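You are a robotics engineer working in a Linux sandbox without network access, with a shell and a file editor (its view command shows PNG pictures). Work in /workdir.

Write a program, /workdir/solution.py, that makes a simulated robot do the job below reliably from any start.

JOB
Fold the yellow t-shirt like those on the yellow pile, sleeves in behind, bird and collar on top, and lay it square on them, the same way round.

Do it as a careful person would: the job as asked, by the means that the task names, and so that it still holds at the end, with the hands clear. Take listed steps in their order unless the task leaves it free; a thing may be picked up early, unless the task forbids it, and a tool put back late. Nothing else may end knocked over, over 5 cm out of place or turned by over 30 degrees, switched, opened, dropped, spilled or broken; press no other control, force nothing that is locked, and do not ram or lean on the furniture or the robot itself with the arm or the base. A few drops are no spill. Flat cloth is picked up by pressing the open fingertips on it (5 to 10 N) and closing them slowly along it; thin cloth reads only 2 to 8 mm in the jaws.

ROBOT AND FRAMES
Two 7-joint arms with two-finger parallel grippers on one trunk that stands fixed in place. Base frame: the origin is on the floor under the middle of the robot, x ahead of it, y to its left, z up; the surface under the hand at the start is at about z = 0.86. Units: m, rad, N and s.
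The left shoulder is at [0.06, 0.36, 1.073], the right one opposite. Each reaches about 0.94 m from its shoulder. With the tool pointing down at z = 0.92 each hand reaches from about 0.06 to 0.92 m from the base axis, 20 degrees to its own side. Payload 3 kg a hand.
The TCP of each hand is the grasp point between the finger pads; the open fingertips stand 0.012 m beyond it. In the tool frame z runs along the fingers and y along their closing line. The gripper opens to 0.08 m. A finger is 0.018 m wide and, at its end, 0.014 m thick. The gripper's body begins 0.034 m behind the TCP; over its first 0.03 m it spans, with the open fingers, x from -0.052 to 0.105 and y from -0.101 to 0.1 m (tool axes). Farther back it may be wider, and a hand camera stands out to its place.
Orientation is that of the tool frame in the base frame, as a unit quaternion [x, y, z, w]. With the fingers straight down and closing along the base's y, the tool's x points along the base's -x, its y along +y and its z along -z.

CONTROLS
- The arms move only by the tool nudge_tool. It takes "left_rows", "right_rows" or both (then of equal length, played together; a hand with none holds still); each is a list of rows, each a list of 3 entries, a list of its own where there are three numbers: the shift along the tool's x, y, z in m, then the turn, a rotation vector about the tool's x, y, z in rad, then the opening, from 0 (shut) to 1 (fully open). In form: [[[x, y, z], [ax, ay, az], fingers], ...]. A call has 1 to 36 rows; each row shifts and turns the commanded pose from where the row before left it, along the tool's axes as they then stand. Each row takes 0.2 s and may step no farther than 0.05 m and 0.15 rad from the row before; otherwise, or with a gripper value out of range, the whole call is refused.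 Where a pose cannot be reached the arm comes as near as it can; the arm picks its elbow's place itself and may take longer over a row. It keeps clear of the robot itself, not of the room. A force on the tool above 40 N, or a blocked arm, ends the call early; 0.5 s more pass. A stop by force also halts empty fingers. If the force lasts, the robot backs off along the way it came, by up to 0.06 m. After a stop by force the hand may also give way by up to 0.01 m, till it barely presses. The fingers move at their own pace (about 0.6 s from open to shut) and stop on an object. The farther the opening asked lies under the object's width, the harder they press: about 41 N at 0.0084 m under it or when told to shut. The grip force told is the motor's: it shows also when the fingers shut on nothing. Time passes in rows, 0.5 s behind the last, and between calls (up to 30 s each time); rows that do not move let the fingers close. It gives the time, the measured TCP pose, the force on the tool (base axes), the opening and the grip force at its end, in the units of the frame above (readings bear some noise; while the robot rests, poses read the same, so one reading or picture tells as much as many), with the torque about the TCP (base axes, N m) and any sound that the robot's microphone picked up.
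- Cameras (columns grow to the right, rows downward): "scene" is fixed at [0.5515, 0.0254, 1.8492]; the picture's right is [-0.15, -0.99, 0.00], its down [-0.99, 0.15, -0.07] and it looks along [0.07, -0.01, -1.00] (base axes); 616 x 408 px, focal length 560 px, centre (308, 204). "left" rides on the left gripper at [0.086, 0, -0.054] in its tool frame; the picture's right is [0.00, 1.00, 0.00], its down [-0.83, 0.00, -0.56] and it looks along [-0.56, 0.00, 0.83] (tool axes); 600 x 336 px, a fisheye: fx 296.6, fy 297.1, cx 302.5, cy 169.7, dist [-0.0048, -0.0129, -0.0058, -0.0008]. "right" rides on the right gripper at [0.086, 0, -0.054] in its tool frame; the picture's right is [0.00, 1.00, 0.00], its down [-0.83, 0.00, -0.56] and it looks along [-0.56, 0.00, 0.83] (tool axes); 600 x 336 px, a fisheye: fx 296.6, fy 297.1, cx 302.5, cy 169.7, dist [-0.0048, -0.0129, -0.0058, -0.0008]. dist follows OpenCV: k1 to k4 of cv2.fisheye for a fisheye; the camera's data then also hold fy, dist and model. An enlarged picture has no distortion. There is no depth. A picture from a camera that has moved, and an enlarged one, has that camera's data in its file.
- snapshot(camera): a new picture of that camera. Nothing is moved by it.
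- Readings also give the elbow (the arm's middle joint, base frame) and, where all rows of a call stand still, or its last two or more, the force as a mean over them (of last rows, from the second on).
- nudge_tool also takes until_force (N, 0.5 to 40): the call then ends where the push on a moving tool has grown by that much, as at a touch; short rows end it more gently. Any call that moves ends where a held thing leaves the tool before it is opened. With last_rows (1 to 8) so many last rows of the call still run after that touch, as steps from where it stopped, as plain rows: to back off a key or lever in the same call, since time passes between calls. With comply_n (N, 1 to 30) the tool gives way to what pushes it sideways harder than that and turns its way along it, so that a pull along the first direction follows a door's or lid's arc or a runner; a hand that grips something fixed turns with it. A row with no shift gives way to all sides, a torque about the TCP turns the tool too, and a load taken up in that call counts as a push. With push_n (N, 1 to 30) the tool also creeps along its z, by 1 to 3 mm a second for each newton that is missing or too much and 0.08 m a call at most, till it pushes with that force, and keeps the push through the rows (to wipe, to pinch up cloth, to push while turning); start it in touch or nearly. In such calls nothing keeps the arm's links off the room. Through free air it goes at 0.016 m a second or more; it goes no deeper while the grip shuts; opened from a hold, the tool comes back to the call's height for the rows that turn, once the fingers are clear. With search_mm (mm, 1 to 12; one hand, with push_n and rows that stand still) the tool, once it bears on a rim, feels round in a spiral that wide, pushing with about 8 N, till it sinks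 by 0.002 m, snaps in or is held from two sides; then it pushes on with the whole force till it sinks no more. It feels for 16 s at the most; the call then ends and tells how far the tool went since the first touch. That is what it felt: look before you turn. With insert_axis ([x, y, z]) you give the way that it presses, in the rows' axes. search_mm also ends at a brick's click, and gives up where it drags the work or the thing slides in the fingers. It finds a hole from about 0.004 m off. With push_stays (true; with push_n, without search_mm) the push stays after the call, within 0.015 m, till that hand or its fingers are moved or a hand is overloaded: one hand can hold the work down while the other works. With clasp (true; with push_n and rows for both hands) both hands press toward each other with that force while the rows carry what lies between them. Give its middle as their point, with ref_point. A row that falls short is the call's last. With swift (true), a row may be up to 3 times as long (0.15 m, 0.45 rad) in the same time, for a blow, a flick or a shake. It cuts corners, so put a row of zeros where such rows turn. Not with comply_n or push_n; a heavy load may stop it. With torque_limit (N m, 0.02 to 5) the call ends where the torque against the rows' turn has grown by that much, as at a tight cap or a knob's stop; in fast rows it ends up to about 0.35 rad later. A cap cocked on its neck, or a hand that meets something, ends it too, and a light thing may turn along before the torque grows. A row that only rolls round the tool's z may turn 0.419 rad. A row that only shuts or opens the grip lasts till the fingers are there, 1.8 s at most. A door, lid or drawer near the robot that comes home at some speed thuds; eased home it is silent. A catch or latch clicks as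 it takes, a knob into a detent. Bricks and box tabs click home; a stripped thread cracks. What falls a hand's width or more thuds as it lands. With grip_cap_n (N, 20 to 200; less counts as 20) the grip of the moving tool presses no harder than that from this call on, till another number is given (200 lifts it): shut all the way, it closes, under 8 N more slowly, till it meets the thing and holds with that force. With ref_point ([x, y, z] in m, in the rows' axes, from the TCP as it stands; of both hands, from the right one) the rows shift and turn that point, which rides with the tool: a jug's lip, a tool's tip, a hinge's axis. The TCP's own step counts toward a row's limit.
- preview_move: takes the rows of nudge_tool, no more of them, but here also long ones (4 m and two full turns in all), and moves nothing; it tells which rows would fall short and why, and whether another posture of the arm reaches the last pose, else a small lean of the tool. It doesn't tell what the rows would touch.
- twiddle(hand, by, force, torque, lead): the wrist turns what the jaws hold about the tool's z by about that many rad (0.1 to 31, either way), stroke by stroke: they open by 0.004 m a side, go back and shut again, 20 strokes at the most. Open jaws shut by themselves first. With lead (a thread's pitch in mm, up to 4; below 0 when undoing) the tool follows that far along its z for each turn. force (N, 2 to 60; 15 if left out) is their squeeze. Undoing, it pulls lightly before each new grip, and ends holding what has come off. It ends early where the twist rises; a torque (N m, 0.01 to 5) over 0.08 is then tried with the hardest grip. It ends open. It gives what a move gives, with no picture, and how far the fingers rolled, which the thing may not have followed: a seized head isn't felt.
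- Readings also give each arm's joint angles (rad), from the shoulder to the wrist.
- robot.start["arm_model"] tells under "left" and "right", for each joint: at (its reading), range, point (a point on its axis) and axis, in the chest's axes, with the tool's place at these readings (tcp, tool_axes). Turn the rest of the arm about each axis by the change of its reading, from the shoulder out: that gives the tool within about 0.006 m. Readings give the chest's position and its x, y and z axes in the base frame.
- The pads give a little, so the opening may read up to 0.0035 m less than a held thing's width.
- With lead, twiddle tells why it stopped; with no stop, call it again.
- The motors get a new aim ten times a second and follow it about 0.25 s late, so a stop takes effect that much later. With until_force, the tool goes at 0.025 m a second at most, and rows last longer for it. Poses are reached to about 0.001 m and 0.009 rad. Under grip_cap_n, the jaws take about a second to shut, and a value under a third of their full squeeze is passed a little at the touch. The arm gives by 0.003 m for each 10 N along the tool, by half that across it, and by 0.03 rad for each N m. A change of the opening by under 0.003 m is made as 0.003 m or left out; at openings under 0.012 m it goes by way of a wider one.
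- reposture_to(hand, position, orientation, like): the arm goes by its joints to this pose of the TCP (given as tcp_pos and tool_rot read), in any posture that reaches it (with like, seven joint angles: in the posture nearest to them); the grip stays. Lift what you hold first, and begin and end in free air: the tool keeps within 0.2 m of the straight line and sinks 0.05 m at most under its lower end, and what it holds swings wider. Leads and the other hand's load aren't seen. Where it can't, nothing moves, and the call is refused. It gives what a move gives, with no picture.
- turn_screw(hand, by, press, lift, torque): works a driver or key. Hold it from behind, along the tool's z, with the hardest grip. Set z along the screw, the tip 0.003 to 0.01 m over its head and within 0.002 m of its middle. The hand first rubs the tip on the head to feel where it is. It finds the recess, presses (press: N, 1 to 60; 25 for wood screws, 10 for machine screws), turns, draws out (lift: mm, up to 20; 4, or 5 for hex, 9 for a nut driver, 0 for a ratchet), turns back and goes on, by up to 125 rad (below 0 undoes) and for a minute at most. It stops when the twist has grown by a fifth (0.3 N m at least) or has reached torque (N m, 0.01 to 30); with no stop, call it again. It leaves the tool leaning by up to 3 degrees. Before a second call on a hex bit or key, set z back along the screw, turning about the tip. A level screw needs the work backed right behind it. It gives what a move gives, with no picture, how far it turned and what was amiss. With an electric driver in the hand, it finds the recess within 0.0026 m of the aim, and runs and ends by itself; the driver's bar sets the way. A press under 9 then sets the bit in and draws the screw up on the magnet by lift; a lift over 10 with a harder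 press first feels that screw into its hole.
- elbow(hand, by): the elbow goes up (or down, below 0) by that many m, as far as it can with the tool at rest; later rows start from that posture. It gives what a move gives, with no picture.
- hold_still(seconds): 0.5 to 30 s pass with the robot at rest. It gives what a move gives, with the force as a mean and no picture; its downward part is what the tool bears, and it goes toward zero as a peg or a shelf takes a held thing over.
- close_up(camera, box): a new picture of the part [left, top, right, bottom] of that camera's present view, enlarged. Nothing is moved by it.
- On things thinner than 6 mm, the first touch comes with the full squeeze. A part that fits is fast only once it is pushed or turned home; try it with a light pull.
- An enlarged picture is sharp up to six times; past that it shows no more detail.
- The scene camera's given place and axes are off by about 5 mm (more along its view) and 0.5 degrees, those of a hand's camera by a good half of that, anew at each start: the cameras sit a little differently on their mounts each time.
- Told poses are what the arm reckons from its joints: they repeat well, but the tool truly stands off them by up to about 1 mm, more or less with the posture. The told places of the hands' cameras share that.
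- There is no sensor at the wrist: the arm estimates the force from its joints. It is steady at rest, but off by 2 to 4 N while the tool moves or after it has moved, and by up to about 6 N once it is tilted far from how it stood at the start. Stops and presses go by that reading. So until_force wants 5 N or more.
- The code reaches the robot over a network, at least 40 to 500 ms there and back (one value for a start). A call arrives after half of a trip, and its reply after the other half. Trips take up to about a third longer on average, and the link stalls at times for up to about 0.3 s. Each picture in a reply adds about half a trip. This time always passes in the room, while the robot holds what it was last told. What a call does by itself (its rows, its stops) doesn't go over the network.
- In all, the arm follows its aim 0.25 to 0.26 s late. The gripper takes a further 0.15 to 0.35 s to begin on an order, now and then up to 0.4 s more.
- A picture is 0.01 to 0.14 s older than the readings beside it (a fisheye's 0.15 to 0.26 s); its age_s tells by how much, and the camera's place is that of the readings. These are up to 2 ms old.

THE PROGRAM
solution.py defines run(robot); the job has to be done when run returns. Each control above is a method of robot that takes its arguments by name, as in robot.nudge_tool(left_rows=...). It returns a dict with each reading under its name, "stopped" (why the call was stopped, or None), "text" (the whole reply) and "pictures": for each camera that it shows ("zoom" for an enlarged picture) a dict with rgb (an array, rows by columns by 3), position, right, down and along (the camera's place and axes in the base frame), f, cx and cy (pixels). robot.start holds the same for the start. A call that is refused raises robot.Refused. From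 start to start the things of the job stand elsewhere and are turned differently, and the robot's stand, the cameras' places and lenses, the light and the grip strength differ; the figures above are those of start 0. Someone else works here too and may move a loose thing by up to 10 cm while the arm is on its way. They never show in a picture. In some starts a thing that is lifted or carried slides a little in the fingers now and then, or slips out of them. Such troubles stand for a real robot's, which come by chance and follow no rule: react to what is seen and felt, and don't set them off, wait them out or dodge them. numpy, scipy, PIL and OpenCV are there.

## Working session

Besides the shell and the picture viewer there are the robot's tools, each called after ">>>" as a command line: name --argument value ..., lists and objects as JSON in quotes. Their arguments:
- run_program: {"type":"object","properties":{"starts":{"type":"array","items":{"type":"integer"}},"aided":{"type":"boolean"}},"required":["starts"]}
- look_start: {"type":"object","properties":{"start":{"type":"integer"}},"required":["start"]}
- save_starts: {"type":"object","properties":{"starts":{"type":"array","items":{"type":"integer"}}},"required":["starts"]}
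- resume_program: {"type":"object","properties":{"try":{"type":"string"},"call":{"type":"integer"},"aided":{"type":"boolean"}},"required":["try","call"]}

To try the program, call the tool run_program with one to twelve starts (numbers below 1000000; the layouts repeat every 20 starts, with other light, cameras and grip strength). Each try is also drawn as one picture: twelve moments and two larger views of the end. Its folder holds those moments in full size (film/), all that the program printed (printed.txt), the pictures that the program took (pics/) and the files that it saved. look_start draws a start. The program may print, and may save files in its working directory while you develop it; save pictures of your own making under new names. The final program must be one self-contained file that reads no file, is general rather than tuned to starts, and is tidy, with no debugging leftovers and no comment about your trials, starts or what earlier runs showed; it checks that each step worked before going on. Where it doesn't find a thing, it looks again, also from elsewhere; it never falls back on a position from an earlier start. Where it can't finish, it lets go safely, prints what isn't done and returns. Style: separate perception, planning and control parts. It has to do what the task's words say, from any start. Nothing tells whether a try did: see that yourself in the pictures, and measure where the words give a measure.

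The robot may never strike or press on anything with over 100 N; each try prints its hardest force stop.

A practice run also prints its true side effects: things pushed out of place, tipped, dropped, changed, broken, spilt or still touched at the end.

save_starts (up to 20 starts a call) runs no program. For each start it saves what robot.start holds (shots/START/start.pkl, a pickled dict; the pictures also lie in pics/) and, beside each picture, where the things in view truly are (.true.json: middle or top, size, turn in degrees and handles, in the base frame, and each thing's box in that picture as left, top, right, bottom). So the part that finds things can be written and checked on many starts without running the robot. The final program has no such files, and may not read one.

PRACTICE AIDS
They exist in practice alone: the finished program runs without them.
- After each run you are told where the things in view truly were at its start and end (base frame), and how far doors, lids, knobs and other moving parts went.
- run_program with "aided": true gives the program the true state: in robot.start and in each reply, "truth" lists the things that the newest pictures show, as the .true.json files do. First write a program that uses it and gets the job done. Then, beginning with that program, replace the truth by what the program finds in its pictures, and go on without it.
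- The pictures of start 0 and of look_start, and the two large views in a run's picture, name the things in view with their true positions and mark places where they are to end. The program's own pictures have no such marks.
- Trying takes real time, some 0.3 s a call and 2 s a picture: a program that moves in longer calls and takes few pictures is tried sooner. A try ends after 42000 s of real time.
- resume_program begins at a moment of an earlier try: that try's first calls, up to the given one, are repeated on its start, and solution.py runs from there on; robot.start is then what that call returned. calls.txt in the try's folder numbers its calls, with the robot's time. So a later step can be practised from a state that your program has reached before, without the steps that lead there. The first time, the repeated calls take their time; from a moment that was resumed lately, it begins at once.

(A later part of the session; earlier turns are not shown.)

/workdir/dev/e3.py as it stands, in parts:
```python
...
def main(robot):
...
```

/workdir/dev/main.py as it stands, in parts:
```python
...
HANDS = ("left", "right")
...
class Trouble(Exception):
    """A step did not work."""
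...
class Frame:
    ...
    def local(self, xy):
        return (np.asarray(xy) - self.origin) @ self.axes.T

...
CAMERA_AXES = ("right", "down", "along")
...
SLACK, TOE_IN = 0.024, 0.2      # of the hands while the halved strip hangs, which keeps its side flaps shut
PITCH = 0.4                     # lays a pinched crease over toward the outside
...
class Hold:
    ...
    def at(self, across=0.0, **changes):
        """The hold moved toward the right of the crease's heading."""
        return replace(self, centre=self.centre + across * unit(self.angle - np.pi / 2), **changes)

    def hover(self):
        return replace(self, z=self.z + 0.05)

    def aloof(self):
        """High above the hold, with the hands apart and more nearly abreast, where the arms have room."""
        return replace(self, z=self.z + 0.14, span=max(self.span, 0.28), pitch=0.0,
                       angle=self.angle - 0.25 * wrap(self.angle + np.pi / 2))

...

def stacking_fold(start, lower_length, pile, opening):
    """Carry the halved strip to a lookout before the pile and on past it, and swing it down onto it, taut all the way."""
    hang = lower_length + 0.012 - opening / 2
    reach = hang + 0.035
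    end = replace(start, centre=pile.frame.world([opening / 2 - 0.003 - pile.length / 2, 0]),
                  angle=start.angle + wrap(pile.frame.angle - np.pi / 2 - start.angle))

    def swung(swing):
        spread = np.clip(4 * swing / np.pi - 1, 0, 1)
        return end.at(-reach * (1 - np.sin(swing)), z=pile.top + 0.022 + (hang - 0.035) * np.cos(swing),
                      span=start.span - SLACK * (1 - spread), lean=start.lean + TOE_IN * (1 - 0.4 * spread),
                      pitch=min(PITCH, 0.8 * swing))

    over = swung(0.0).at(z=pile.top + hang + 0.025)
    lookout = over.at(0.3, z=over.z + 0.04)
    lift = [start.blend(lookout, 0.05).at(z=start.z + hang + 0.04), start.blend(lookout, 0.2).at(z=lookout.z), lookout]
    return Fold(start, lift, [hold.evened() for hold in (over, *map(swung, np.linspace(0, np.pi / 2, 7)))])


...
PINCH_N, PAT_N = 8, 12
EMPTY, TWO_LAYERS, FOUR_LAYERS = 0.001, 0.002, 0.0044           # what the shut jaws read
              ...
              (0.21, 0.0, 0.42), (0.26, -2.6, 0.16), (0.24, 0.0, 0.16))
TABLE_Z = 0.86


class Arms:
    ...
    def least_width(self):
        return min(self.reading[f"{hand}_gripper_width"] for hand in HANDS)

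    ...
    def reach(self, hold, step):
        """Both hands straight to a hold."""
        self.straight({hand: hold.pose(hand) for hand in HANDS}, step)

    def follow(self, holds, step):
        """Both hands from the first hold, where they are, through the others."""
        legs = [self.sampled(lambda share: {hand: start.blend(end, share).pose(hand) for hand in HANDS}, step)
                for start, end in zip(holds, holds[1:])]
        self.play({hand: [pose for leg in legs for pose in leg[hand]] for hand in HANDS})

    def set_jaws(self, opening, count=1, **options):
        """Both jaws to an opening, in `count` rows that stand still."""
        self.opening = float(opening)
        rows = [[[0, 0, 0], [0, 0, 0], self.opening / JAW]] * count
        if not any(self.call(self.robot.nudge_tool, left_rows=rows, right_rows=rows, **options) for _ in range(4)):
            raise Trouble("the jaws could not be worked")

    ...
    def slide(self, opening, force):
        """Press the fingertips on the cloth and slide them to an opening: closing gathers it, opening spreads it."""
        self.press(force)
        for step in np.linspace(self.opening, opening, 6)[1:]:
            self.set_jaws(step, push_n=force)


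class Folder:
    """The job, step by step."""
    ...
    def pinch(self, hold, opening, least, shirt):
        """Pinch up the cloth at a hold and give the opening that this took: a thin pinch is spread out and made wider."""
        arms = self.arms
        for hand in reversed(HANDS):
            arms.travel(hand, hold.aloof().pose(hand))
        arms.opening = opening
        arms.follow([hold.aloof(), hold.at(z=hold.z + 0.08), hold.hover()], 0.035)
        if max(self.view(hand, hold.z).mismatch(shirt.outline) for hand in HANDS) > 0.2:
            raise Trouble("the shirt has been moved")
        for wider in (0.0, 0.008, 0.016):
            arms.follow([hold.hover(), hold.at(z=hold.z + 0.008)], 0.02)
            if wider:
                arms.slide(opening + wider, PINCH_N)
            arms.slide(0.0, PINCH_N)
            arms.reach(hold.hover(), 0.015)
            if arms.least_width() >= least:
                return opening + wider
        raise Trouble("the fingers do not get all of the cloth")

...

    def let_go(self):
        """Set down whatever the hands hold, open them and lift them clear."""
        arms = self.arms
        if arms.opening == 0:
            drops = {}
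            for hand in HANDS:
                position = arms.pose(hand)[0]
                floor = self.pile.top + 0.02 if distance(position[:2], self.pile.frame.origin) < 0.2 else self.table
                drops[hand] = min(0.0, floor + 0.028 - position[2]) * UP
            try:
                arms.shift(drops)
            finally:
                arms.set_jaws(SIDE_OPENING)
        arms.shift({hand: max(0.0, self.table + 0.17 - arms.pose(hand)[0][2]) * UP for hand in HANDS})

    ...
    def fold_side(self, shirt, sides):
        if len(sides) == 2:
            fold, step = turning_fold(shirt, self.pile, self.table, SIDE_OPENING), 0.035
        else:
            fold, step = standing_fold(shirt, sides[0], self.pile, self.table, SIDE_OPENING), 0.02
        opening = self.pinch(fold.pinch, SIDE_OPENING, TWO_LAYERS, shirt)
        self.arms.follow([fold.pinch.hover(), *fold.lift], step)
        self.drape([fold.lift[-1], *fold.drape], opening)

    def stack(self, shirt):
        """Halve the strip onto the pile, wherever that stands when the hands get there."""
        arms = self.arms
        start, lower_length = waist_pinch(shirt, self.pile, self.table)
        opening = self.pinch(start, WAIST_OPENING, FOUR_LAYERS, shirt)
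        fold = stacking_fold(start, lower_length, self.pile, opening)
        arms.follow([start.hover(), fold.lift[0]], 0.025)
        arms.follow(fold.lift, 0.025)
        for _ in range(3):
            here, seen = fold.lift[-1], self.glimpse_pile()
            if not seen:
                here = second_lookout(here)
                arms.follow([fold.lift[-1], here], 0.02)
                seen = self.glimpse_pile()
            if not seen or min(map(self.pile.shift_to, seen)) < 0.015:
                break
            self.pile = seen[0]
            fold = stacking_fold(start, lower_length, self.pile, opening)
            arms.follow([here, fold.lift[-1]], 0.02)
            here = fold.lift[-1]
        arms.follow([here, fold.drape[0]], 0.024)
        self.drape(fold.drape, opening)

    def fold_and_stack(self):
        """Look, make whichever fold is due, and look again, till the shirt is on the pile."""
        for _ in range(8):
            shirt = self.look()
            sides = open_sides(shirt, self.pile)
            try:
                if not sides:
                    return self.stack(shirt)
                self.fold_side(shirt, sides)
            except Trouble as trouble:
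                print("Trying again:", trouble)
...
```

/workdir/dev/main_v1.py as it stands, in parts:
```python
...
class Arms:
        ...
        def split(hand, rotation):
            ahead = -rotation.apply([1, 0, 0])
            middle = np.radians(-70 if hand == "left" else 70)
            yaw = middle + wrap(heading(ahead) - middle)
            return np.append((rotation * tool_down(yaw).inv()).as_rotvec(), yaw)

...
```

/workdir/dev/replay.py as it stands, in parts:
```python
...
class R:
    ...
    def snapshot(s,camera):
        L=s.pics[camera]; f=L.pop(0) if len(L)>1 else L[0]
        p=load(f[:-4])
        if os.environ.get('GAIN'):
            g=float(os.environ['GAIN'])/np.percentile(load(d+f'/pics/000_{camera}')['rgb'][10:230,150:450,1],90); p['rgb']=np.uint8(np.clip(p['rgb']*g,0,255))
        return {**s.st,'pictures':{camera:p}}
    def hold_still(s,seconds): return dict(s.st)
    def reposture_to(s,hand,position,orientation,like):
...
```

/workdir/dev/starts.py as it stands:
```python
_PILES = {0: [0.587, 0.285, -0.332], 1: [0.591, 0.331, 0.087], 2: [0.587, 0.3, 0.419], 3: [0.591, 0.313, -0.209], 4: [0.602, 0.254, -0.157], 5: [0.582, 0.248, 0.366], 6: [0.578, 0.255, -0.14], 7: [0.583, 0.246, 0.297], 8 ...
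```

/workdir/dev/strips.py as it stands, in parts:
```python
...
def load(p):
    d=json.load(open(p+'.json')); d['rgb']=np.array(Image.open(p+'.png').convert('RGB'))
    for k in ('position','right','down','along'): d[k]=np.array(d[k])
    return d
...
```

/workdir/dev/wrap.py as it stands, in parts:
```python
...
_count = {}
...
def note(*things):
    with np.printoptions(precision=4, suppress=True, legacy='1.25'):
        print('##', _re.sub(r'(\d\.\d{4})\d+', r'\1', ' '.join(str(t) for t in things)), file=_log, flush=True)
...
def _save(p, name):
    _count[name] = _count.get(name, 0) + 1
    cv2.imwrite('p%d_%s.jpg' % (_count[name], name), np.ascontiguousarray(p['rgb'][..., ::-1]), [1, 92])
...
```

```bash
cd /workdir; ls runs/024_start148; grep -v '^    Q' runs/024_start148/log.txt | cut -c1-330 | head -90; python - <<'E'
import cv2,numpy as np
d='runs/024_start148/'
rows=[np.hstack([cv2.imread(d+f'p1_{n}_{h}.jpg') for h in ('left','right')]) for n in ('first','spread','second')]
cv2.imwrite('/tmp/m.png',np.vstack(rows))
E
```

```text
calls.txt
film
film.png
log.txt
p1_first_left.jpg
p1_first_right.jpg
p1_second_left.jpg
p1_second_right.jpg
p1_side_left.jpg
p1_side_right.jpg
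p1_spread_left.jpg
p1_spread_right.jpg
pics
printed.txt
solution.py
## widths [0.0043, 0.0065]
## strip Slab(frame=Frame(origin=array([ 0.607 , -0.1244]), angle=1.0369), length=0.3392, width=0.1420) (Hold(centre=array([ 0.6035, -0.127 ]), angle=-0.5338, span=0.1132, z=0.868, lean=0.13, pitch=0.0), 0.1656)
1 snapshot {'camera': 'left'} real=7
    TRUTH {'corners': [[0.487, -0.214, 0.871], [0.62, -0.283, 0.867], [0.734, -0.059, 0.87], [0.613, 0.016, 0.872]], 'own_corners': [[0.54, -0.233, 0.862], [0.577, -0.263, 0.862], [0.596, -0.055, 0.861], [0.648, -0.088, 0.865]], 'neck': [0.674, -0.013, 0.862], 'top_z': 0.939, 'centre': [0.614, -0.124, 0.883]}
2 snapshot {'camera': 'right'} real=14
    TRUTH {'corners': [[0.487, -0.214, 0.871], [0.62, -0.283, 0.867], [0.734, -0.059, 0.87], [0.613, 0.016, 0.872]], 'own_corners': [[0.54, -0.233, 0.862], [0.577, -0.263, 0.862], [0.596, -0.055, 0.861], [0.648, -0.088, 0.865]], 'neck': [0.674, -0.013, 0.862], 'top_z': 0.939, 'centre': [0.614, -0.124, 0.883]}
3 nudge_tool {'left_rows': 3} real=45 t=180.2 l [0.5536, -0.0979, 0.8882] Fz-0.1 w0.0043 r [0.6528, -0.1557, 0.888] Fz1.8 w0.0065
4 nudge_tool {'left_rows': 9, 'push_n': 8} real=106 t=182.7 l [0.5557, -0.0989, 0.8758] Fz8.1 w0.0043 r [0.652, -0.1552, 0.8768] Fz6.8 w0.0065
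5 nudge_tool {'left_rows': 1, 'push_n': 8} real=151 t=184.6 l [0.5559, -0.0994, 0.8757] Fz8.5 w0.0116 r [0.6521, -0.1549, 0.8762] Fz7.7 w0.0122
6 nudge_tool {'left_rows': 1, 'push_n': 8} real=178 t=185.8 l [0.5557, -0.0994, 0.8757] Fz8.4 w0.0235 r [0.6524, -0.1548, 0.8762] Fz7.0 w0.0240
7 nudge_tool {'left_rows': 1, 'push_n': 8} real=205 t=187.1 l [0.5557, -0.0994, 0.8757] Fz8.1 w0.0362 r [0.6518, -0.155, 0.8761] Fz7.2 w0.0356
8 nudge_tool {'left_rows': 1, 'push_n': 8} real=238 t=188.3 l [0.5558, -0.0989, 0.8758] Fz8.1 w0.0478 r [0.6524, -0.1548, 0.876] Fz7.2 w0.0473
9 nudge_tool {'left_rows': 1, 'push_n': 8} real=271 t=189.6 l [0.5554, -0.0992, 0.8758] Fz7.8 w0.0591 r [0.6519, -0.155, 0.876] Fz7.6 w0.0597
10 snapshot {'camera': 'left'} real=276
    TRUTH {'corners': [[0.473, -0.242, 0.871], [0.607, -0.305, 0.862], [0.745, -0.031, 0.868], [0.621, 0.039, 0.87]], 'own_corners': [[0.527, -0.258, 0.862], [0.561, -0.285, 0.862], [0.61, -0.034, 0.861], [0.66, -0.065, 0.865]], 'neck': [0.683, 0.012, 0.862], 'top_z': 0.89, 'centre': [0.617, -0.119, 0.868]}
11 snapshot {'camera': 'right'} real=284
    TRUTH {'corners': [[0.473, -0.242, 0.871], [0.607, -0.305, 0.862], [0.745, -0.031, 0.868], [0.621, 0.039, 0.87]], 'own_corners': [[0.527, -0.258, 0.862], [0.561, -0.285, 0.862], [0.61, -0.034, 0.861], [0.66, -0.065, 0.865]], 'neck': [0.683, 0.012, 0.862], 'top_z': 0.89, 'centre': [0.617, -0.119, 0.868]}
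12 nudge_tool {'left_rows': 9, 'push_n': 8} real=339 t=192.5 l [0.5556, -0.0992, 0.8758] Fz7.8 w0.0591 r [0.6519, -0.155, 0.876] Fz7.5 w0.0597
13 nudge_tool {'left_rows': 1, 'push_n': 8} real=368 t=193.8 l [0.5559, -0.0991, 0.8757] Fz7.7 w0.0467 r [0.6523, -0.1539, 0.876] Fz8.9 w0.0470
14 nudge_tool {'left_rows': 1, 'push_n': 8} real=418 t=195.8 l [0.556, -0.099, 0.8757] Fz8.9 w0.0359 r [0.6526, -0.1537, 0.8762] Fz7.0 w0.0356
15 nudge_tool {'left_rows': 1, 'push_n': 8} real=458 t=197.4 l [0.5561, -0.0984, 0.8757] Fz8.4 w0.0238 r [0.6523, -0.154, 0.8761] Fz8.5 w0.0224
16 nudge_tool {'left_rows': 1, 'push_n': 8} real=513 t=199.3 l [0.5561, -0.0989, 0.8757] Fz8.0 w0.0119 r [0.6525, -0.1538, 0.8761] Fz7.5 w0.0111
17 nudge_tool {'left_rows': 1, 'push_n': 8} real=563 t=200.9 l [0.556, -0.0987, 0.8758] Fz7.4 w0.0043 r [0.6524, -0.1538, 0.876] Fz8.2 w0.0067
18 nudge_tool {'left_rows': 4} real=602 t=202.4 l [0.5533, -0.0975, 0.9252] Fz1.0 w0.0043 r [0.6532, -0.1575, 0.9247] Fz-2.5 w0.0067
19 snapshot {'camera': 'left'} real=608
    TRUTH {'corners': [[0.489, -0.216, 0.871], [0.62, -0.283, 0.862], [0.734, -0.067, 0.869], [0.615, 0.013, 0.871]], 'own_corners': [[0.541, -0.235, 0.862], [0.583, -0.268, 0.862], [0.597, -0.065, 0.861], [0.649, -0.095, 0.867]], 'neck': [0.675, -0.018, 0.862], 'top_z': 0.939, 'centre': [0.615, -0.127, 0.884]}
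20 snapshot {'camera': 'right'} real=617
    TRUTH {'corners': [[0.489, -0.216, 0.871], [0.62, -0.283, 0.862], [0.734, -0.067, 0.869], [0.615, 0.013, 0.871]], 'own_corners': [[0.541, -0.235, 0.862], [0.583, -0.268, 0.862], [0.597, -0.065, 0.861], [0.649, -0.095, 0.867]], 'neck': [0.675, -0.018, 0.862], 'top_z': 0.939, 'centre': [0.615, -0.127, 0.884]}
## pinched [0.0043, 0.0067]
21 nudge_tool {'left_rows': 6} real=669 t=204.7 l [0.5459, -0.0742, 1.0673] Fz-0.6 w0.0043 r [0.6436, -0.1375, 1.0676] Fz-0.6 w0.0067
22 nudge_tool {'left_rows': 20} real=789 t=209.4 l [0.4183, 0.3369, 1.1271] Fz0.1 w0.0043 r [0.4326, 0.2404, 1.1285] Fz0.3 w0.0065
23 snapshot {'camera': 'left'} real=796
    TRUTH {'corners': [[0.371, 0.331, 0.978], [0.394, 0.221, 0.987], [0.47, 0.22, 0.993], [0.464, 0.346, 0.986]], 'own_corners': [[0.395, 0.284, 0.984], [0.424, 0.238, 0.976], [0.407, 0.298, 1.018], [0.442, 0.285, 1.017]], 'neck': [0.491, 0.287, 0.979], 'top_z': 1.145, 'centre': [0.427, 0.283, 1.062]}
## placed_by (array([0.0033, 0.0001]), -0.0099, 0.0041)
24 snapshot {'camera': 'right'} real=810
    TRUTH {'corners': [[0.37, 0.329, 0.977], [0.392, 0.217, 0.989], [0.467, 0.221, 0.991], [0.463, 0.343, 0.985]], 'own_corners': [[0.392, 0.28, 0.984], [0.422, 0.235, 0.977], [0.405, 0.295, 1.018], [0.44, 0.285, 1.017]], 'neck': [0.489, 0.286, 0.978], 'top_z': 1.145, 'centre': [0.427, 0.282, 1.062]}
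## placed_by (array([-0.0007, -0.0002]), -0.0186, 0.0028)
25 nudge_tool {'left_rows': 12} real=1000 t=213.5 l [0.6873, 0.3847, 1.0861] Fz-1.9 w0.0041 r [0.7027, 0.289, 1.0837] Fz-2.1 w0.0065
26 nudge_tool {'left_rows': 12} real=1123 t=216.6 l [0.5485, 0.3647, 0.9927] Fz0.1 w0.0041 r [0.569, 0.2599, 0.9939] Fz0.3 w0.0062
27 nudge_tool {'left_rows': 5} real=1176 t=218.2 l [0.5247, 0.3674, 0.9379] Fz-0.6 w0.0041 r [0.5459, 0.2503, 0.9372] Fz0.8 w0.0062
28 nudge_tool {'left_rows': 1} real=1223 t=219.9 l [0.5245, 0.3673, 0.9379] Fz-0.4 w0.0605 r [0.5452, 0.2497, 0.9372] Fz-0.4 w0.0597
29 nudge_tool {'left_rows': 5} real=1245 t=221.6 l [0.5033, 0.3626, 0.9819] Fz-2.0 w0.0605 r [0.5239, 0.2457, 0.9822] Fz-2.3 w0.0597
30 nudge_tool {'left_rows': 6} real=1252 t=223.5 l [0.4982, 0.446, 1.123] Fz-0.8 w0.0605 r [0.5361, 0.1645, 1.1232] Fz0.0 w0.0597
31 nudge_tool {'left_rows': 8} real=1259 t=225.9 l [0.5381, 0.3712, 0.9716] Fz0.1 w0.0405 r [0.5595, 0.2496, 0.9712] Fz0.7 w0.0397
32 nudge_tool {'left_rows': 2} real=1273 t=227.0 l [0.5374, 0.3711, 0.9437] Fz0.0 w0.0405 r [0.5583, 0.2516, 0.944] Fz0.8 w0.0397
33 nudge_tool {'left_rows': 9, 'push_n': 12} real=1346 t=229.9 l [0.54, 0.3648, 0.9254] Fz9.1 w0.0394 r [0.5585, 0.257, 0.9273] Fz11.9 w0.0397
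34 nudge_tool {'left_rows': 3} real=1367 t=231.2 l [0.5363, 0.3703, 0.9692] Fz-0.3 w0.0402 r [0.5587, 0.2508, 0.9663] Fz-0.9 w0.0397
35 nudge_tool {'left_rows': 2} real=1370 t=232.6 l [0.5762, 0.3769, 0.9722] Fz0.1 w0.0402 r [0.5965, 0.2585, 0.9717] Fz1.1 w0.0397
36 nudge_tool {'left_rows': 2} real=1377 t=233.6 l [0.576, 0.3779, 0.9428] Fz0.8 w0.0402 r [0.5985, 0.2578, 0.9446] Fz0.6 w0.0397
37 nudge_tool {'left_rows': 9, 'push_n': 12} real=1427 t=236.0 l [0.5772, 0.3735, 0.9269] Fz10.2 w0.0400 r [0.5979, 0.2625, 0.9283] Fz9.8 w0.0397
38 nudge_tool {'left_rows': 3} real=1449 t=237.3 l [0.5768, 0.3759, 0.9676] Fz-0.3 w0.0402 r [0.5978, 0.2588, 0.9659] Fz-0.8 w0.0397
39 nudge_tool {'left_rows': 2} real=1452 t=238.3 l [0.6147, 0.384, 0.9724] Fz-0.3 w0.0402 r [0.6344, 0.2625, 0.9723] Fz0.2 w0.0397
40 nudge_tool {'left_rows': 2} real=1460 t=239.4 l [0.6147, 0.3846, 0.9439] Fz0.7 w0.0402 r [0.6344, 0.2649, 0.9432] Fz0.7 w0.0397
41 nudge_tool {'left_rows': 9, 'push_n': 12} real=1506 t=241.8 l [0.6163, 0.3799, 0.9266] Fz11.1 w0.0402 r [0.6364, 0.27, 0.9313] Fz10.7 w0.0400
42 nudge_tool {'left_rows': 3} real=1527 t=243.1 l [0.6147, 0.3825, 0.9672] Fz-0.5 w0.0402 r [0.6344, 0.2655, 0.9647] Fz-0.5 w0.0397
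43 nudge_tool {'left_rows': 6} real=1530 t=244.9 l [0.606, 0.4668, 1.1121] Fz-0.5 w0.0402 r [0.644, 0.1813, 1.1108] Fz-0.4 w0.0397
44 reposture_to {'hand': 'right'} real=1536 t=247.9 l [0.6061, 0.4674, 1.1118] Fz0.3 w0.0402 r [0.5131, -0.1282, 1.278] Fz2.0 w0.0397
45 reposture_to {'hand': 'left'} real=1542 t=251.5 l [0.5535, 0.3194, 1.1775] Fz0.2 w0.0402 r [0.5131, -0.1284, 1.2781] Fz-1.6 w0.0397
46 nudge_tool {'left_rows': 1} real=1545 t=252.9 l [0.5536, 0.3194, 1.1775] Fz0.3 w0.0799 r [0.5131, -0.1283, 1.2781] Fz-1.6 w0.0799
47 reposture_to {'hand': 'left'} real=1549 t=255.1 l [0.6452, 0.2413, 1.1206] Fz0.2 w0.0799 r [0.5131, -0.1285, 1.2782] Fz0.1 w0.0799
48 snapshot {'camera': 'left'} real=1550
    TRUTH {'corners': [[0.507, 0.373, 0.922], [0.525, 0.232, 0.914], [0.681, 0.241, 0.919], [0.668, 0.38, 0.921]], 'own_corners': [[0.657, 0.338, 0.913], [0.674, 0.268, 0.912], [0.626, 0.329, 0.917], [0.638, 0.321, 0.918]], 'neck': [0.687, 0.316, 0.91], 'top_z': 0.948, 'centre': [0.591, 0.308, 0.921]}
49 reposture_to {'hand': 'left'} real=1554 t=257.4 l [0.6172, 0.3976, 1.1203] Fz0.8 w0.0799 r [0.5132, -0.128, 1.2781] Fz0.6 w0.0799
50 snapshot {'camera': 'left'} real=1556
    TRUTH {'corners': [[0.507, 0.373, 0.922], [0.525, 0.232, 0.914], [0.681, 0.241, 0.919], [0.668, 0.38, 0.921]], 'own_corners': [[0.657, 0.338, 0.913], [0.674, 0.268, 0.912], [0.626, 0.329, 0.917], [0.638, 0.321, 0.918]], 'neck': [0.687, 0.316, 0.91], 'top_z': 0.948, 'centre': [0.591, 0.308, 0.921]}
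51 reposture_to {'hand': 'left'} real=1558 t=259.3 l [0.6312, 0.3188, 1.1205] Fz1.2 w0.0799 r [0.513, -0.1285, 1.2781] Fz0.2 w0.0799
52 snapshot {'camera': 'left'} real=1560
    TRUTH {'corners': [[0.507, 0.373, 0.922], [0.525, 0.232, 0.914], [0.681, 0.241, 0.919], [0.668, 0.38, 0.921]], 'own_corners': [[0.657, 0.338, 0.913], [0.674, 0.268, 0.912], [0.626, 0.329, 0.917], [0.638, 0.321, 0.918]], 'neck': [0.687, 0.316, 0.91], 'top_z': 0.948, 'centre': [0.591, 0.308, 0.921]}
## end [] Slab(frame=Frame(origin=array([0.5994, 0.3131]), angle=0.1268), length=0.1725, width=0.1547) [-0.0859 -0.0908] [0.0924 0.0734] [-0.0268 -0.0131] rims [-0.0916  0.0849]
53 reposture_to {'hand': 'left'} real=1567 t=263.4 l [0.597, 0.4895, 1.0496] Fz0.5 w0.0799 r [0.5131, -0.1283, 1.2782] Fz-0.2 w0.0799
54 nudge_tool {'left_rows': 3} real=1569 t=264.6 l [0.5972, 0.4887, 0.9705] Fz0.0 w0.0799 r [0.5129, -0.1284, 1.2782] Fz-0.8 w0.0799
55 snapshot {'camera': 'left'} real=1571
    TRUTH {'corners': [[0.507, 0.373, 0.922], [0.525, 0.232, 0.914], [0.681, 0.241, 0.919], [0.668, 0.38, 0.921]], 'own_corners': [[0.657, 0.338, 0.913], [0.674, 0.268, 0.912], [0.626, 0.329, 0.917], [0.638, 0.321, 0.918]], 'neck': [0.687, 0.316, 0.91], 'top_z': 0.948, 'centre': [0.591, 0.308, 0.921]}
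56 nudge_tool {'left_rows': 4} real=1573 t=266.4 l [0.5971, 0.5301, 1.0699] Fz0.1 w0.0799 r [0.5134, -0.1283, 1.2781] Fz-0.5 w0.0799
57 reposture_to {'hand': 'right'} real=1577 t=269.0 l [0.5968, 0.5293, 1.0706] Fz-0.3 w0.0799 r [0.5969, 0.1295, 1.0493] Fz-0.7 w0.0799
58 nudge_tool {'right_rows': 3} real=1580 t=270.4 l [0.5969, 0.5295, 1.0705] Fz-0.4 w0.0799 r [0.5968, 0.1298, 0.9697] Fz1.5 w0.0799
59 snapshot {'camera': 'right'} real=1581
    TRUTH {'corners': [[0.507, 0.373, 0.922], [0.525, 0.232, 0.914], [0.681, 0.241, 0.919], [0.668, 0.38, 0.921]], 'own_corners': [[0.657, 0.338, 0.913], [0.674, 0.268, 0.912], [0.626, 0.329, 0.917], [0.638, 0.321, 0.918]], 'neck': [0.687, 0.316, 0.91], 'top_z': 0.948, 'centre': [0.591, 0.308, 0.921]}
60 nudge_tool {'right_rows': 4} real=1584 t=272.1 l [0.597, 0.5293, 1.0702] Fz-1.0 w0.0799 r [0.5971, 0.0896, 1.0701] Fz-0.6 w0.0799
61 reposture_to {'hand': 'right'} real=1588 t=274.5 l [0.597, 0.5293, 1.0702] Fz-0.6 w0.0799 r [0.5138, -0.1284, 1.2777] Fz0.3 w0.0799
62 reposture_to {'hand': 'left'} real=1594 t=278.3 l [0.553, 0.32, 1.1771] Fz0.2 w0.0799 r [0.5136, -0.1282, 1.2778] Fz-0.5 w0.0799
63 nudge_tool {'left_rows': 1} real=1597 t=279.1 l [0.5529, 0.32, 1.177] Fz0.3 w0.0799 r [0.5135, -0.1282, 1.2778] Fz-0.4 w0.0799
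```

View /tmp/m.png

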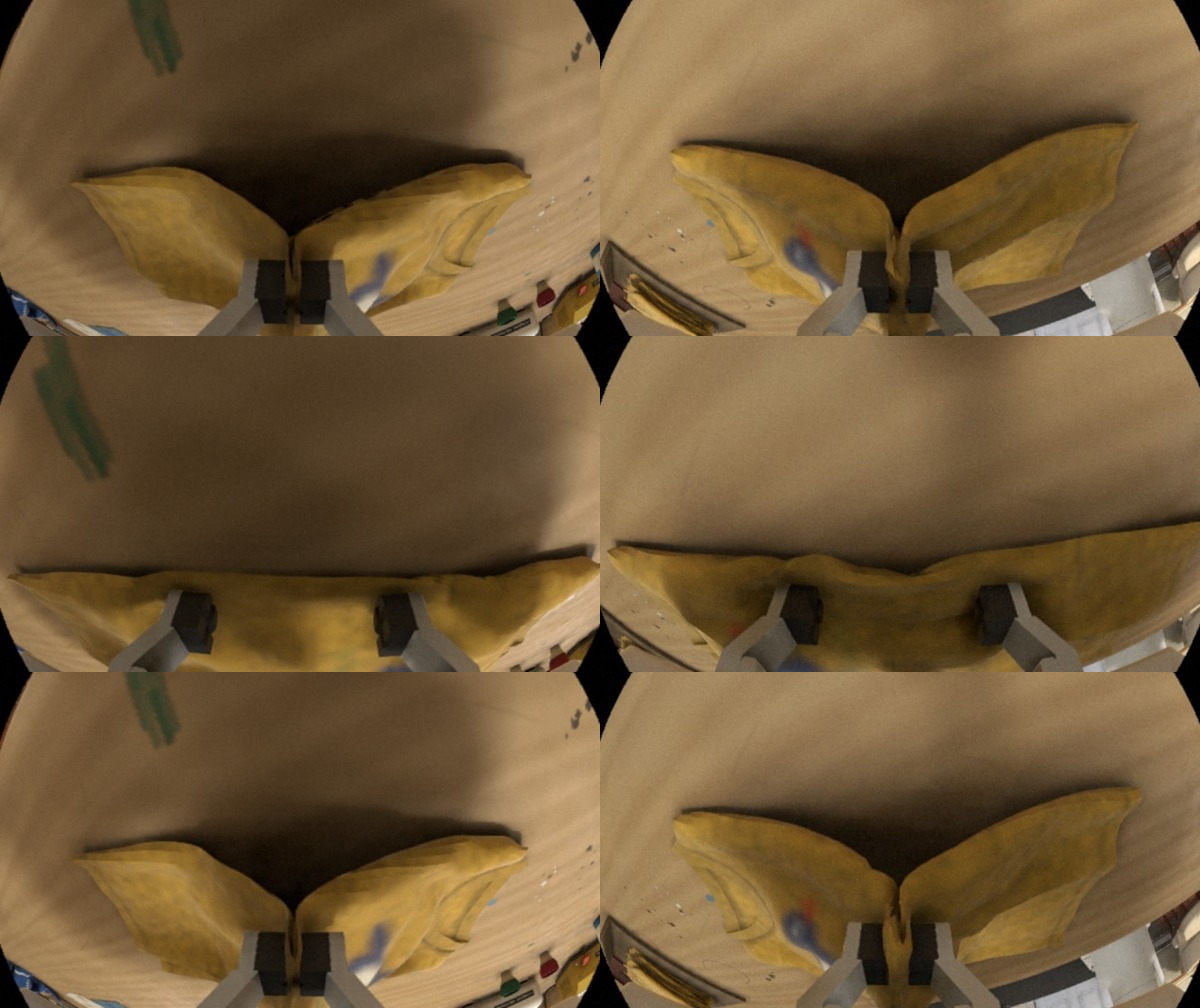

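```bash
cd /workdir; python - <<'E'
import glob,ast
for run in ('012','013','014','015','024'):
    out=[]
    for d in sorted(glob.glob(f'runs/{run}_start*')):
        L=open(d+'/log.txt').read()
        T=[ast.literal_eval(l.strip()[6:]) for l in L.split('\n') if 'TRUTH' in l]
        if T: out.append('%s:%d'%(d.split('start')[1],round(1000*(T[-1]['top_z']-0.905))))
    print(run,*out)
E
python - <<'E'
import json,glob
print(json.dumps(json.load(open('/workdir/shots/8/pics/000_scene.true.json'))['things'][:4],indent=0).replace('\n',' ')[:2500])
E
python dev/ends.py 024; python -c "
import cv2
im=cv2.imread('/tmp/m.png'); f=cv2.imread('/workdir/runs/024_start148/film.png'); print(f.shape)
cv2.imwrite('/tmp/m.png',cv2.resize(im,None,fx=1.5,fy=1.5))"
```

```text
012 29:41 39:39 40:39 41:35 42:34 43:41 46:33 48:34 50:40 51:40 52:40 58:44
013 60:36 61:33 62:32 64:34 65:30 66:36 67:34 70:33 72:34 73:35 74:33 77:35
014 80:38 81:33 82:40 85:40 87:38 88:33 91:35 92:37 93:36 95:30 96:40 97:41
015 101:40 102:35 103:37 104:37 106:32 107:31 109:38 112:39 113:36 115:31 117:36 118:30
024 148:43
[ { "name": "yellow t-shirt", "centre": [ 0.635, -0.179, 0.862 ], "corners": [ [ 0.514, -0.371, 0.863 ], [ 0.793, -0.342, 0.862 ], [ 0.837, -0.076, 0.865 ], [ 0.583, 0.041, 0.863 ] ], "top_z": 0.868, "own_corners": [ [ 0.793, -0.342, 0.862 ], [ 0.837, -0.076, 0.865 ], [ 0.583, 0.041, 0.863 ], [ 0.514, -0.371, 0.863 ] ], "lies_open": 1.0, "neck": [ 0.476, -0.153, 0.862 ], "box": [ 37, 156, 285, 380 ] }, { "name": "folded yellow t-shirt", "centre": [ 0.598, 0.319, 0.898 ], "size": [ 0.163, 0.178, 0.02 ], "yaw": -80.0, "tilt": 0, "foot_top_z": [ 0.888, 0.908 ], "box": [ 400, 195, 502, 299 ] }, { "name": "folded yellow t-shirt", "centre": [ 0.607, 0.33, 0.878 ], "size": [ 0.163, 0.178, 0.02 ], "yaw":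 -83.0, "tilt": 0, "foot_top_z": [ 0.866, 0.89 ], "box": [ 406, 281, 502, 304 ] }, { "name": "shirt pile board", "centre": [ 0.608, 0.326, 0.881 ], "size": [ 0.23, 0.24, 0.043 ], "yaw": -81.0, "tilt": 0, "foot_top_z": [ 0.86, 0.903 ], "box": [ 372, 185, 538, 334 ] } ]
(1000, 1280, 3)Traceback (most recent call last):
  File "/workdir/dev/ends.py", line 14, in <module>
    cal=np.array(re.search(r'## calib \d \[(.*?)\]',L)[1].split(),float)
                 ~~~~~~~~~~~~~~~~~~~~~~~~~~~~~~~~~~~~~^^^
TypeError: 'NoneType' object is not subscriptable
```

View /workdir/runs/024_start148/film.png

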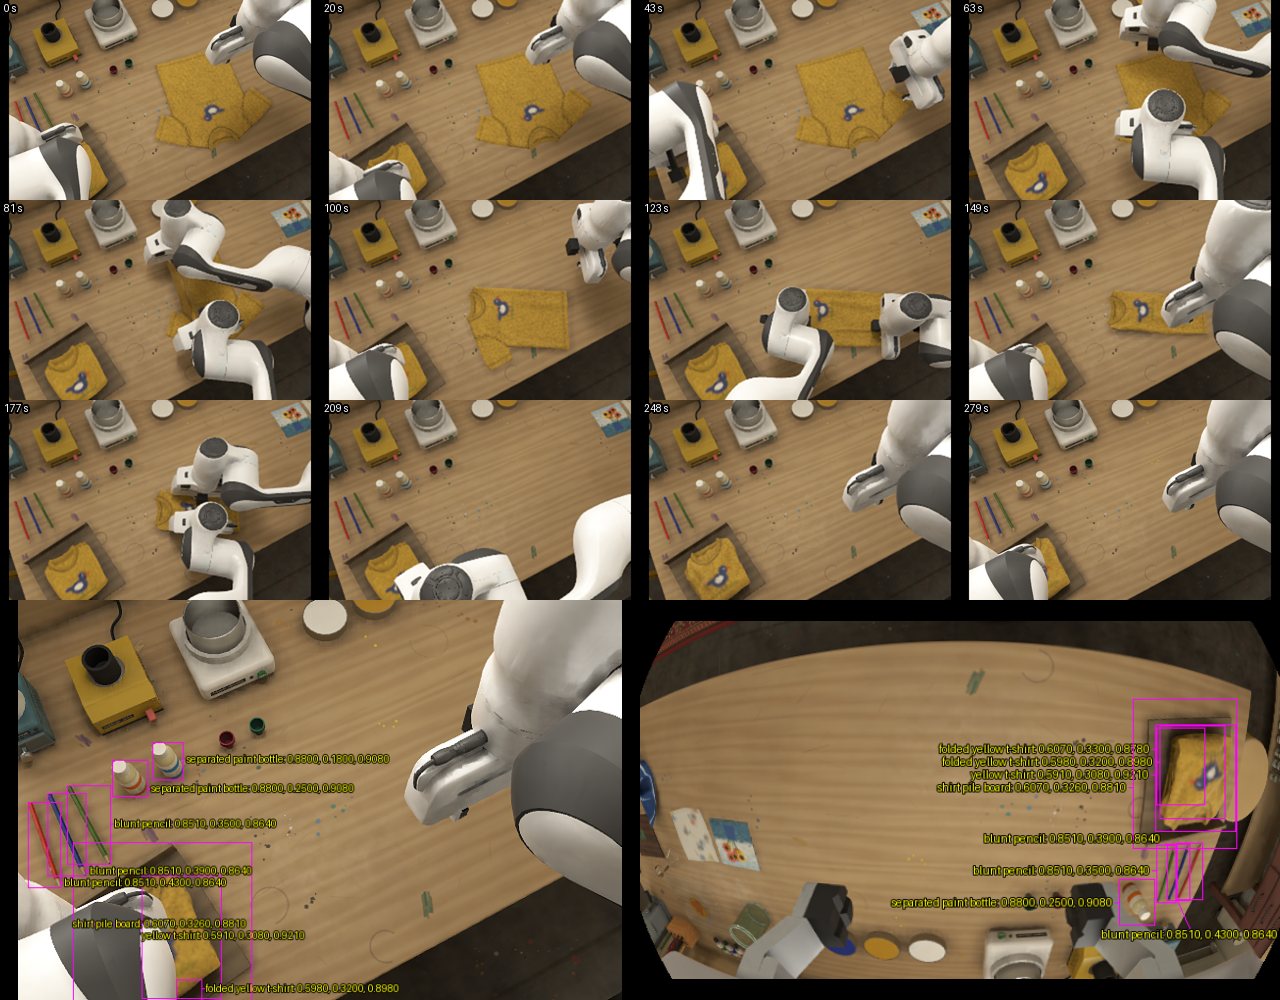

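```bash
cd /workdir; python - <<'E'
s=open('/workdir/dev/main.py').read()
old=s[s.index('        for wider in (0.0, 0.008, 0.016):'):s.index('    def let_go')]
new='''        for wider in (0.0, 0.008):
            arms.follow([hold.hover(), hold.at(z=hold.z + 0.008)], 0.02)
            if wider:
                arms.slide(opening + wider, PINCH_N)
            arms.slide(0.0, PINCH_N)
            arms.reach(hold.hover(), 0.015)
            if arms.least_width() >= least:
                break
        if arms.least_width() < 0.75 * least:
            raise Trouble("the fingers do not get all of the cloth")
        return opening + wider

    def drape(self, holds):
        """From the first hold, where the hands are, down to the last."""
        if self.arms.least_width() < EMPTY:
            raise Trouble("the cloth has slipped out")
        self.arms.follow(holds[:-2], 0.024)
        self.arms.follow(holds[-3:], 0.016)

    def release(self, end, opening):
        """Let go at the end of a drape, and draw the fingers off the crease."""
        arms = self.arms
        arms.set_jaws(opening)
        off = end.at(0.022 * np.sign(end.pitch), z=end.z + 0.025)
        above = off.at(z=off.z + 0.02)
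        arms.follow([end, off, above], 0.015)
        arms.follow([above, above.aloof()], 0.03)

'''
s=s.replace(old,new)
s=s.replace('''        self.drape([fold.lift[-1], *fold.drape], opening)
''','''        self.drape([fold.lift[-1], *fold.drape])
        self.release(fold.drape[-1], opening)
''')
s=s.replace('''        arms.follow([here, fold.drape[0]], 0.024)
        self.drape(fold.drape, opening)
''','''        arms.follow([here, fold.drape[0]], 0.024)
        self.drape(fold.drape)
        aside = 0.0
        for _ in range(2):
            skew = self.skew()
            if abs(skew) < SKEW_OK:
                break
            aside -= skew
            laid, fold = fold, stacking_fold(start, lower_length, self.pile, opening, aside)
            arms.follow([*laid.drape[::-1], fold.drape[0]], 0.02)
            self.drape(fold.drape)
        self.release(fold.drape[-1], opening)
''')
s=s.replace('def stacking_fold(start, lower_length, pile, opening):','def stacking_fold(start, lower_length, pile, opening, aside=0.0):')
s=s.replace('''        return end.at(-reach * (1 - np.sin(swing)), z=pile.top + 0.022 + (hang - 0.035) * np.cos(swing),
                      span=start.span - SLACK * (1 - spread), lean=start.lean + TOE_IN * (1 - 0.4 * spread),
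                      pitch=min(PITCH, 0.8 * swing))''','''        return replace(end, centre=end.centre + (1 - np.sin(swing)) * np.array([reach, aside]) @ pile.frame.axes,
                       z=pile.top + 0.022 + (hang - 0.035) * np.cos(swing), span=start.span - SLACK * (1 - spread),
                       lean=start.lean + TOE_IN * (1 - 0.4 * spread), pitch=min(PITCH, 0.8 * swing))''')
s=s.replace('TABLE_Z = 0.86\n','TABLE_Z = 0.86\nSKEW_OK = 0.008\n')
open('/workdir/dev/main.py','w').write(s)
E
cat > dev/trace.py <<'E'

import json as _json
def _keep(p, name):
    _save(p, name)
    _json.dump({k: np.asarray(v).tolist() for k, v in p.items() if k != 'rgb' and v is not None}, open('p%d_%s.json' % (_count[name], name), 'w'))
def _scene(f, name):
    cam = f.robot.start['pictures']['scene']
    ray = np.append(f.pile.frame.origin, f.pile.top) - cam['position']; x, y, z = (ray @ np.asarray(cam[a]) for a in CAMERA_AXES)
    u, v = cam['cx'] + cam['f'] * x / z, cam['cy'] + cam['f'] * y / z
    l = f.robot.close_up(camera='scene', box=[int(max(0, u - 120)), int(max(0, v - 80)), int(u + 120), int(min(408, v + 80))])
    _keep(l['pictures']['zoom'], name)
def _truth(f, name, hands=('left',)):
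    for h in hands:
        l = f.robot.snapshot(camera=h)
        _keep(l['pictures'][h], name + '_' + h)
    t = [t for t in l.get('truth') or [] if t['name'] == 'yellow t-shirt']
    if not t: return 0.0
    t = t[0]; fr = f.pile.frame
    c = fr.local(np.array(t['corners'])[:, :2]); c = c[np.argsort(-c[:, 0])]; top = np.sort(c[:2, 1])[::-1]; low = np.sort(c[2:, 1])[::-1]
    nk = fr.local(t['neck'][:2]); hem = fr.local(np.array(t['own_corners'])[:2, :2]); hem = hem[np.argsort(-hem[:, 1])]
    mm = lambda a: ' '.join('%4d' % round(1000 * x) for x in np.ravel(a))
    note('trace', name.ljust(8), 'neck', mm(nk), 'front', mm(top), 'back', mm(low), 'hem t', mm(hem[:, 1]), 's', mm(hem[:, 0]), 'top_z', mm([t['top_z'] - f.pile.top]))
    return (top.mean() + nk[1]) / 2
def _trace_hooks():
    state = dict(stacking=False, lays=0)
    stack, drape, release, glimpse, pat = Folder.stack, Folder.drape, Folder.release, Folder.glimpse_pile, Folder.pat_flat
    def stack_(f, shirt):
        state['stacking'] = True
        try: stack(f, shirt)
        finally: state['stacking'] = False
    def glimpse_(f):
        r = glimpse(f); _truth(f, 'lookout'); _scene(f, 'bare'); return r
    def drape_(f, holds):
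        if state['stacking']: _truth(f, 'over')
        drape(f, holds)
    def skew_(f):
        state['lays'] += 1
        _scene(f, 'laid'); r = _truth(f, 'laid', HANDS)
        note('skew', r)
        return (r if abs(r) > SKEW_OK else np.copysign(SKEW_OK, r) if FORCE else 0.0) if state['lays'] == 1 else 0.0
    def release_(f, end, opening):
        release(f, end, opening)
        if state['stacking']: _scene(f, 'free'); _truth(f, 'free')
    def pat_(f):
        pat(f); _scene(f, 'patted'); _truth(f, 'patted')
    Folder.stack, Folder.drape, Folder.release, Folder.glimpse_pile, Folder.pat_flat, Folder.skew = stack_, drape_, release_, glimpse_, pat_, skew_
FORCE = True
_trace_hooks()
E
echo "_VARIANTS = {}" > dev/variants.py
cat dev/main.py dev/starts.py dev/variants.py dev/wrap.py dev/trace.py > solution.py
python - <<'E'
s=open('/workdir/dev/replay.py').read()
if 'def close_up' not in s:
    s=s.replace("    def hold_still(s,seconds)","    def close_up(s,camera,box): return {**s.st,'pictures':{'zoom':s.start['pictures']['scene']}}\n    def hold_still(s,seconds)")
    open('/workdir/dev/replay.py','w').write(s)
E
V=1 python dev/replay.py solution.py 022_start1028 | tail -32; tail -5 /tmp/log.txt | cut -c1-200; python -c "
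import pickle; p=pickle.load(open('/workdir/shots/0/start.pkl','rb'))['pictures']['scene']; print({k:(v if k!='rgb' else v.shape) for k,v in p.items()})"
```

```text
44 6 0 [ 0.544 -0.076  1.072] [ 0.643 -0.146  1.072] 0.006
45 20 0 [0.417 0.342 1.134] [0.434 0.24  1.134] 0.006
46 12 0 [0.688 0.387 1.089] [0.705 0.286 1.089] 0.006
47 12 0 [0.547 0.367 0.996] [0.566 0.259 0.996] 0.006
48 5 0 [0.521 0.371 0.938] [0.542 0.247 0.938] 0.006
49 18 0 [0.69 0.38 1.09] [0.707 0.278 1.09 ] 0.006
50 11 0 [0.548 0.366 0.996] [0.566 0.258 0.996] 0.006
51 5 0 [0.521 0.371 0.938] [0.542 0.247 0.938] 0.006
52 1 0 [0.521 0.371 0.938] [0.542 0.247 0.938] 0.05199999999999999
53 5 0 [0.5   0.367 0.983] [0.521 0.244 0.983] 0.05199999999999999
54 6 0 [0.497 0.448 1.124] [0.533 0.164 1.124] 0.05199999999999999
55 8 0 [0.539 0.372 0.973] [0.559 0.252 0.973] 0.04
56 2 0 [0.539 0.372 0.945] [0.559 0.252 0.945] 0.04
57 9 12 [0.539 0.372 0.945] [0.559 0.252 0.945] 0.04
58 2 0 [0.539 0.372 0.973] [0.559 0.252 0.973] 0.04
59 2 0 [0.578 0.378 0.973] [0.598 0.259 0.973] 0.04
60 2 0 [0.578 0.378 0.945] [0.598 0.259 0.945] 0.04
61 9 12 [0.578 0.378 0.945] [0.598 0.259 0.945] 0.04
62 2 0 [0.578 0.378 0.973] [0.598 0.259 0.973] 0.04
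63 2 0 [0.616 0.385 0.973] [0.635 0.264 0.972] 0.04
64 2 0 [0.616 0.385 0.945] [0.635 0.264 0.944] 0.04
65 9 12 [0.616 0.385 0.945] [0.635 0.264 0.944] 0.04
66 2 0 [0.616 0.385 0.973] [0.635 0.264 0.972] 0.04
67 6 0 [0.609 0.467 1.113] [0.644 0.183 1.113] 0.04
68 1 0 [0.554 0.32  1.178] [ 0.508 -0.134  1.278] 0.08
69 0 0 [0.598 0.49  0.97 ] [ 0.508 -0.134  1.278] 0.08
70 0 0 [0.598 0.53  1.07 ] [ 0.508 -0.134  1.278] 0.08
71 3 0 [0.598 0.53  1.07 ] [0.598 0.13  0.97 ] 0.08
72 4 0 [0.598 0.53  1.07 ] [0.598 0.09  1.07 ] 0.08
73 1 0 [0.554 0.32  1.178] [ 0.508 -0.134  1.278] 0.08
Done: the shirt lies folded on the pile.
calls 73
    NOTE 
    Q [-0.063, -0.166, 0.044, 1.861, 0.007, 1.447, -0.023] [0.108, 0.047, 0.103, 1.653, -0.005, 1.442, 0.211]
162 nudge_tool {'left_rows': 1} real=5 t=0.0 l [0.5539, 0.3201, 1.1781] Fz0.0 w0.0800 r [0.5078, -0.1335, 1.278] Fz0.0 w0.0800
    NOTE 
    Q [-0.063, -0.166, 0.044, 1.861, 0.007, 1.447, -0.023] [0.108, 0.047, 0.103, 1.653, -0.005, 1.442, 0.211]
{'position': array([0.5515, 0.0254, 1.8492]), 'right': array([-0.149 , -0.9888,  0.    ]), 'down': array([-0.9864,  0.1486, -0.0696]), 'along': array([ 0.0688, -0.0104, -0.9976]), 'f': 560.5, 'cx': 308.0, 'cy': 204.0, 'age_s': 0.035, 'rgb': (408, 616, 3)}
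```

```bash
cd /workdir; python - <<'E'
s=open('dev/trace.py').read()
s=s.replace("""    l = f.robot.close_up(camera='scene', box=[int(max(0, u - 120)), int(max(0, v - 80)), int(u + 120), int(min(408, v + 80))])
    _keep(l['pictures']['zoom'], name)""","""    try:
        l = f.robot.close_up(camera='scene', box=[int(max(0, u - 120)), int(max(0, v - 80)), int(u + 120), int(min(408, v + 80))])
        _keep(l['pictures']['zoom'], name)
    except Exception as e: note('close_up', repr(e))""")
s=s.replace("        _keep(l['pictures'][h], name + '_' + h)","        try: _keep(l['pictures'][h], name + '_' + h)\n        except Exception as e: note('keep', repr(e))")
open('dev/trace.py','w').write(s)
E
cat dev/main.py dev/starts.py dev/variants.py dev/wrap.py dev/trace.py > solution.py; python dev/replay.py solution.py 022_start1028 | tail -3; grep -c "close_up\b" /tmp/log.txt; grep '## \(keep\|close\)' /tmp/log.txt
```

```text
Done: the shirt lies folded on the pile.
calls 73
5
```

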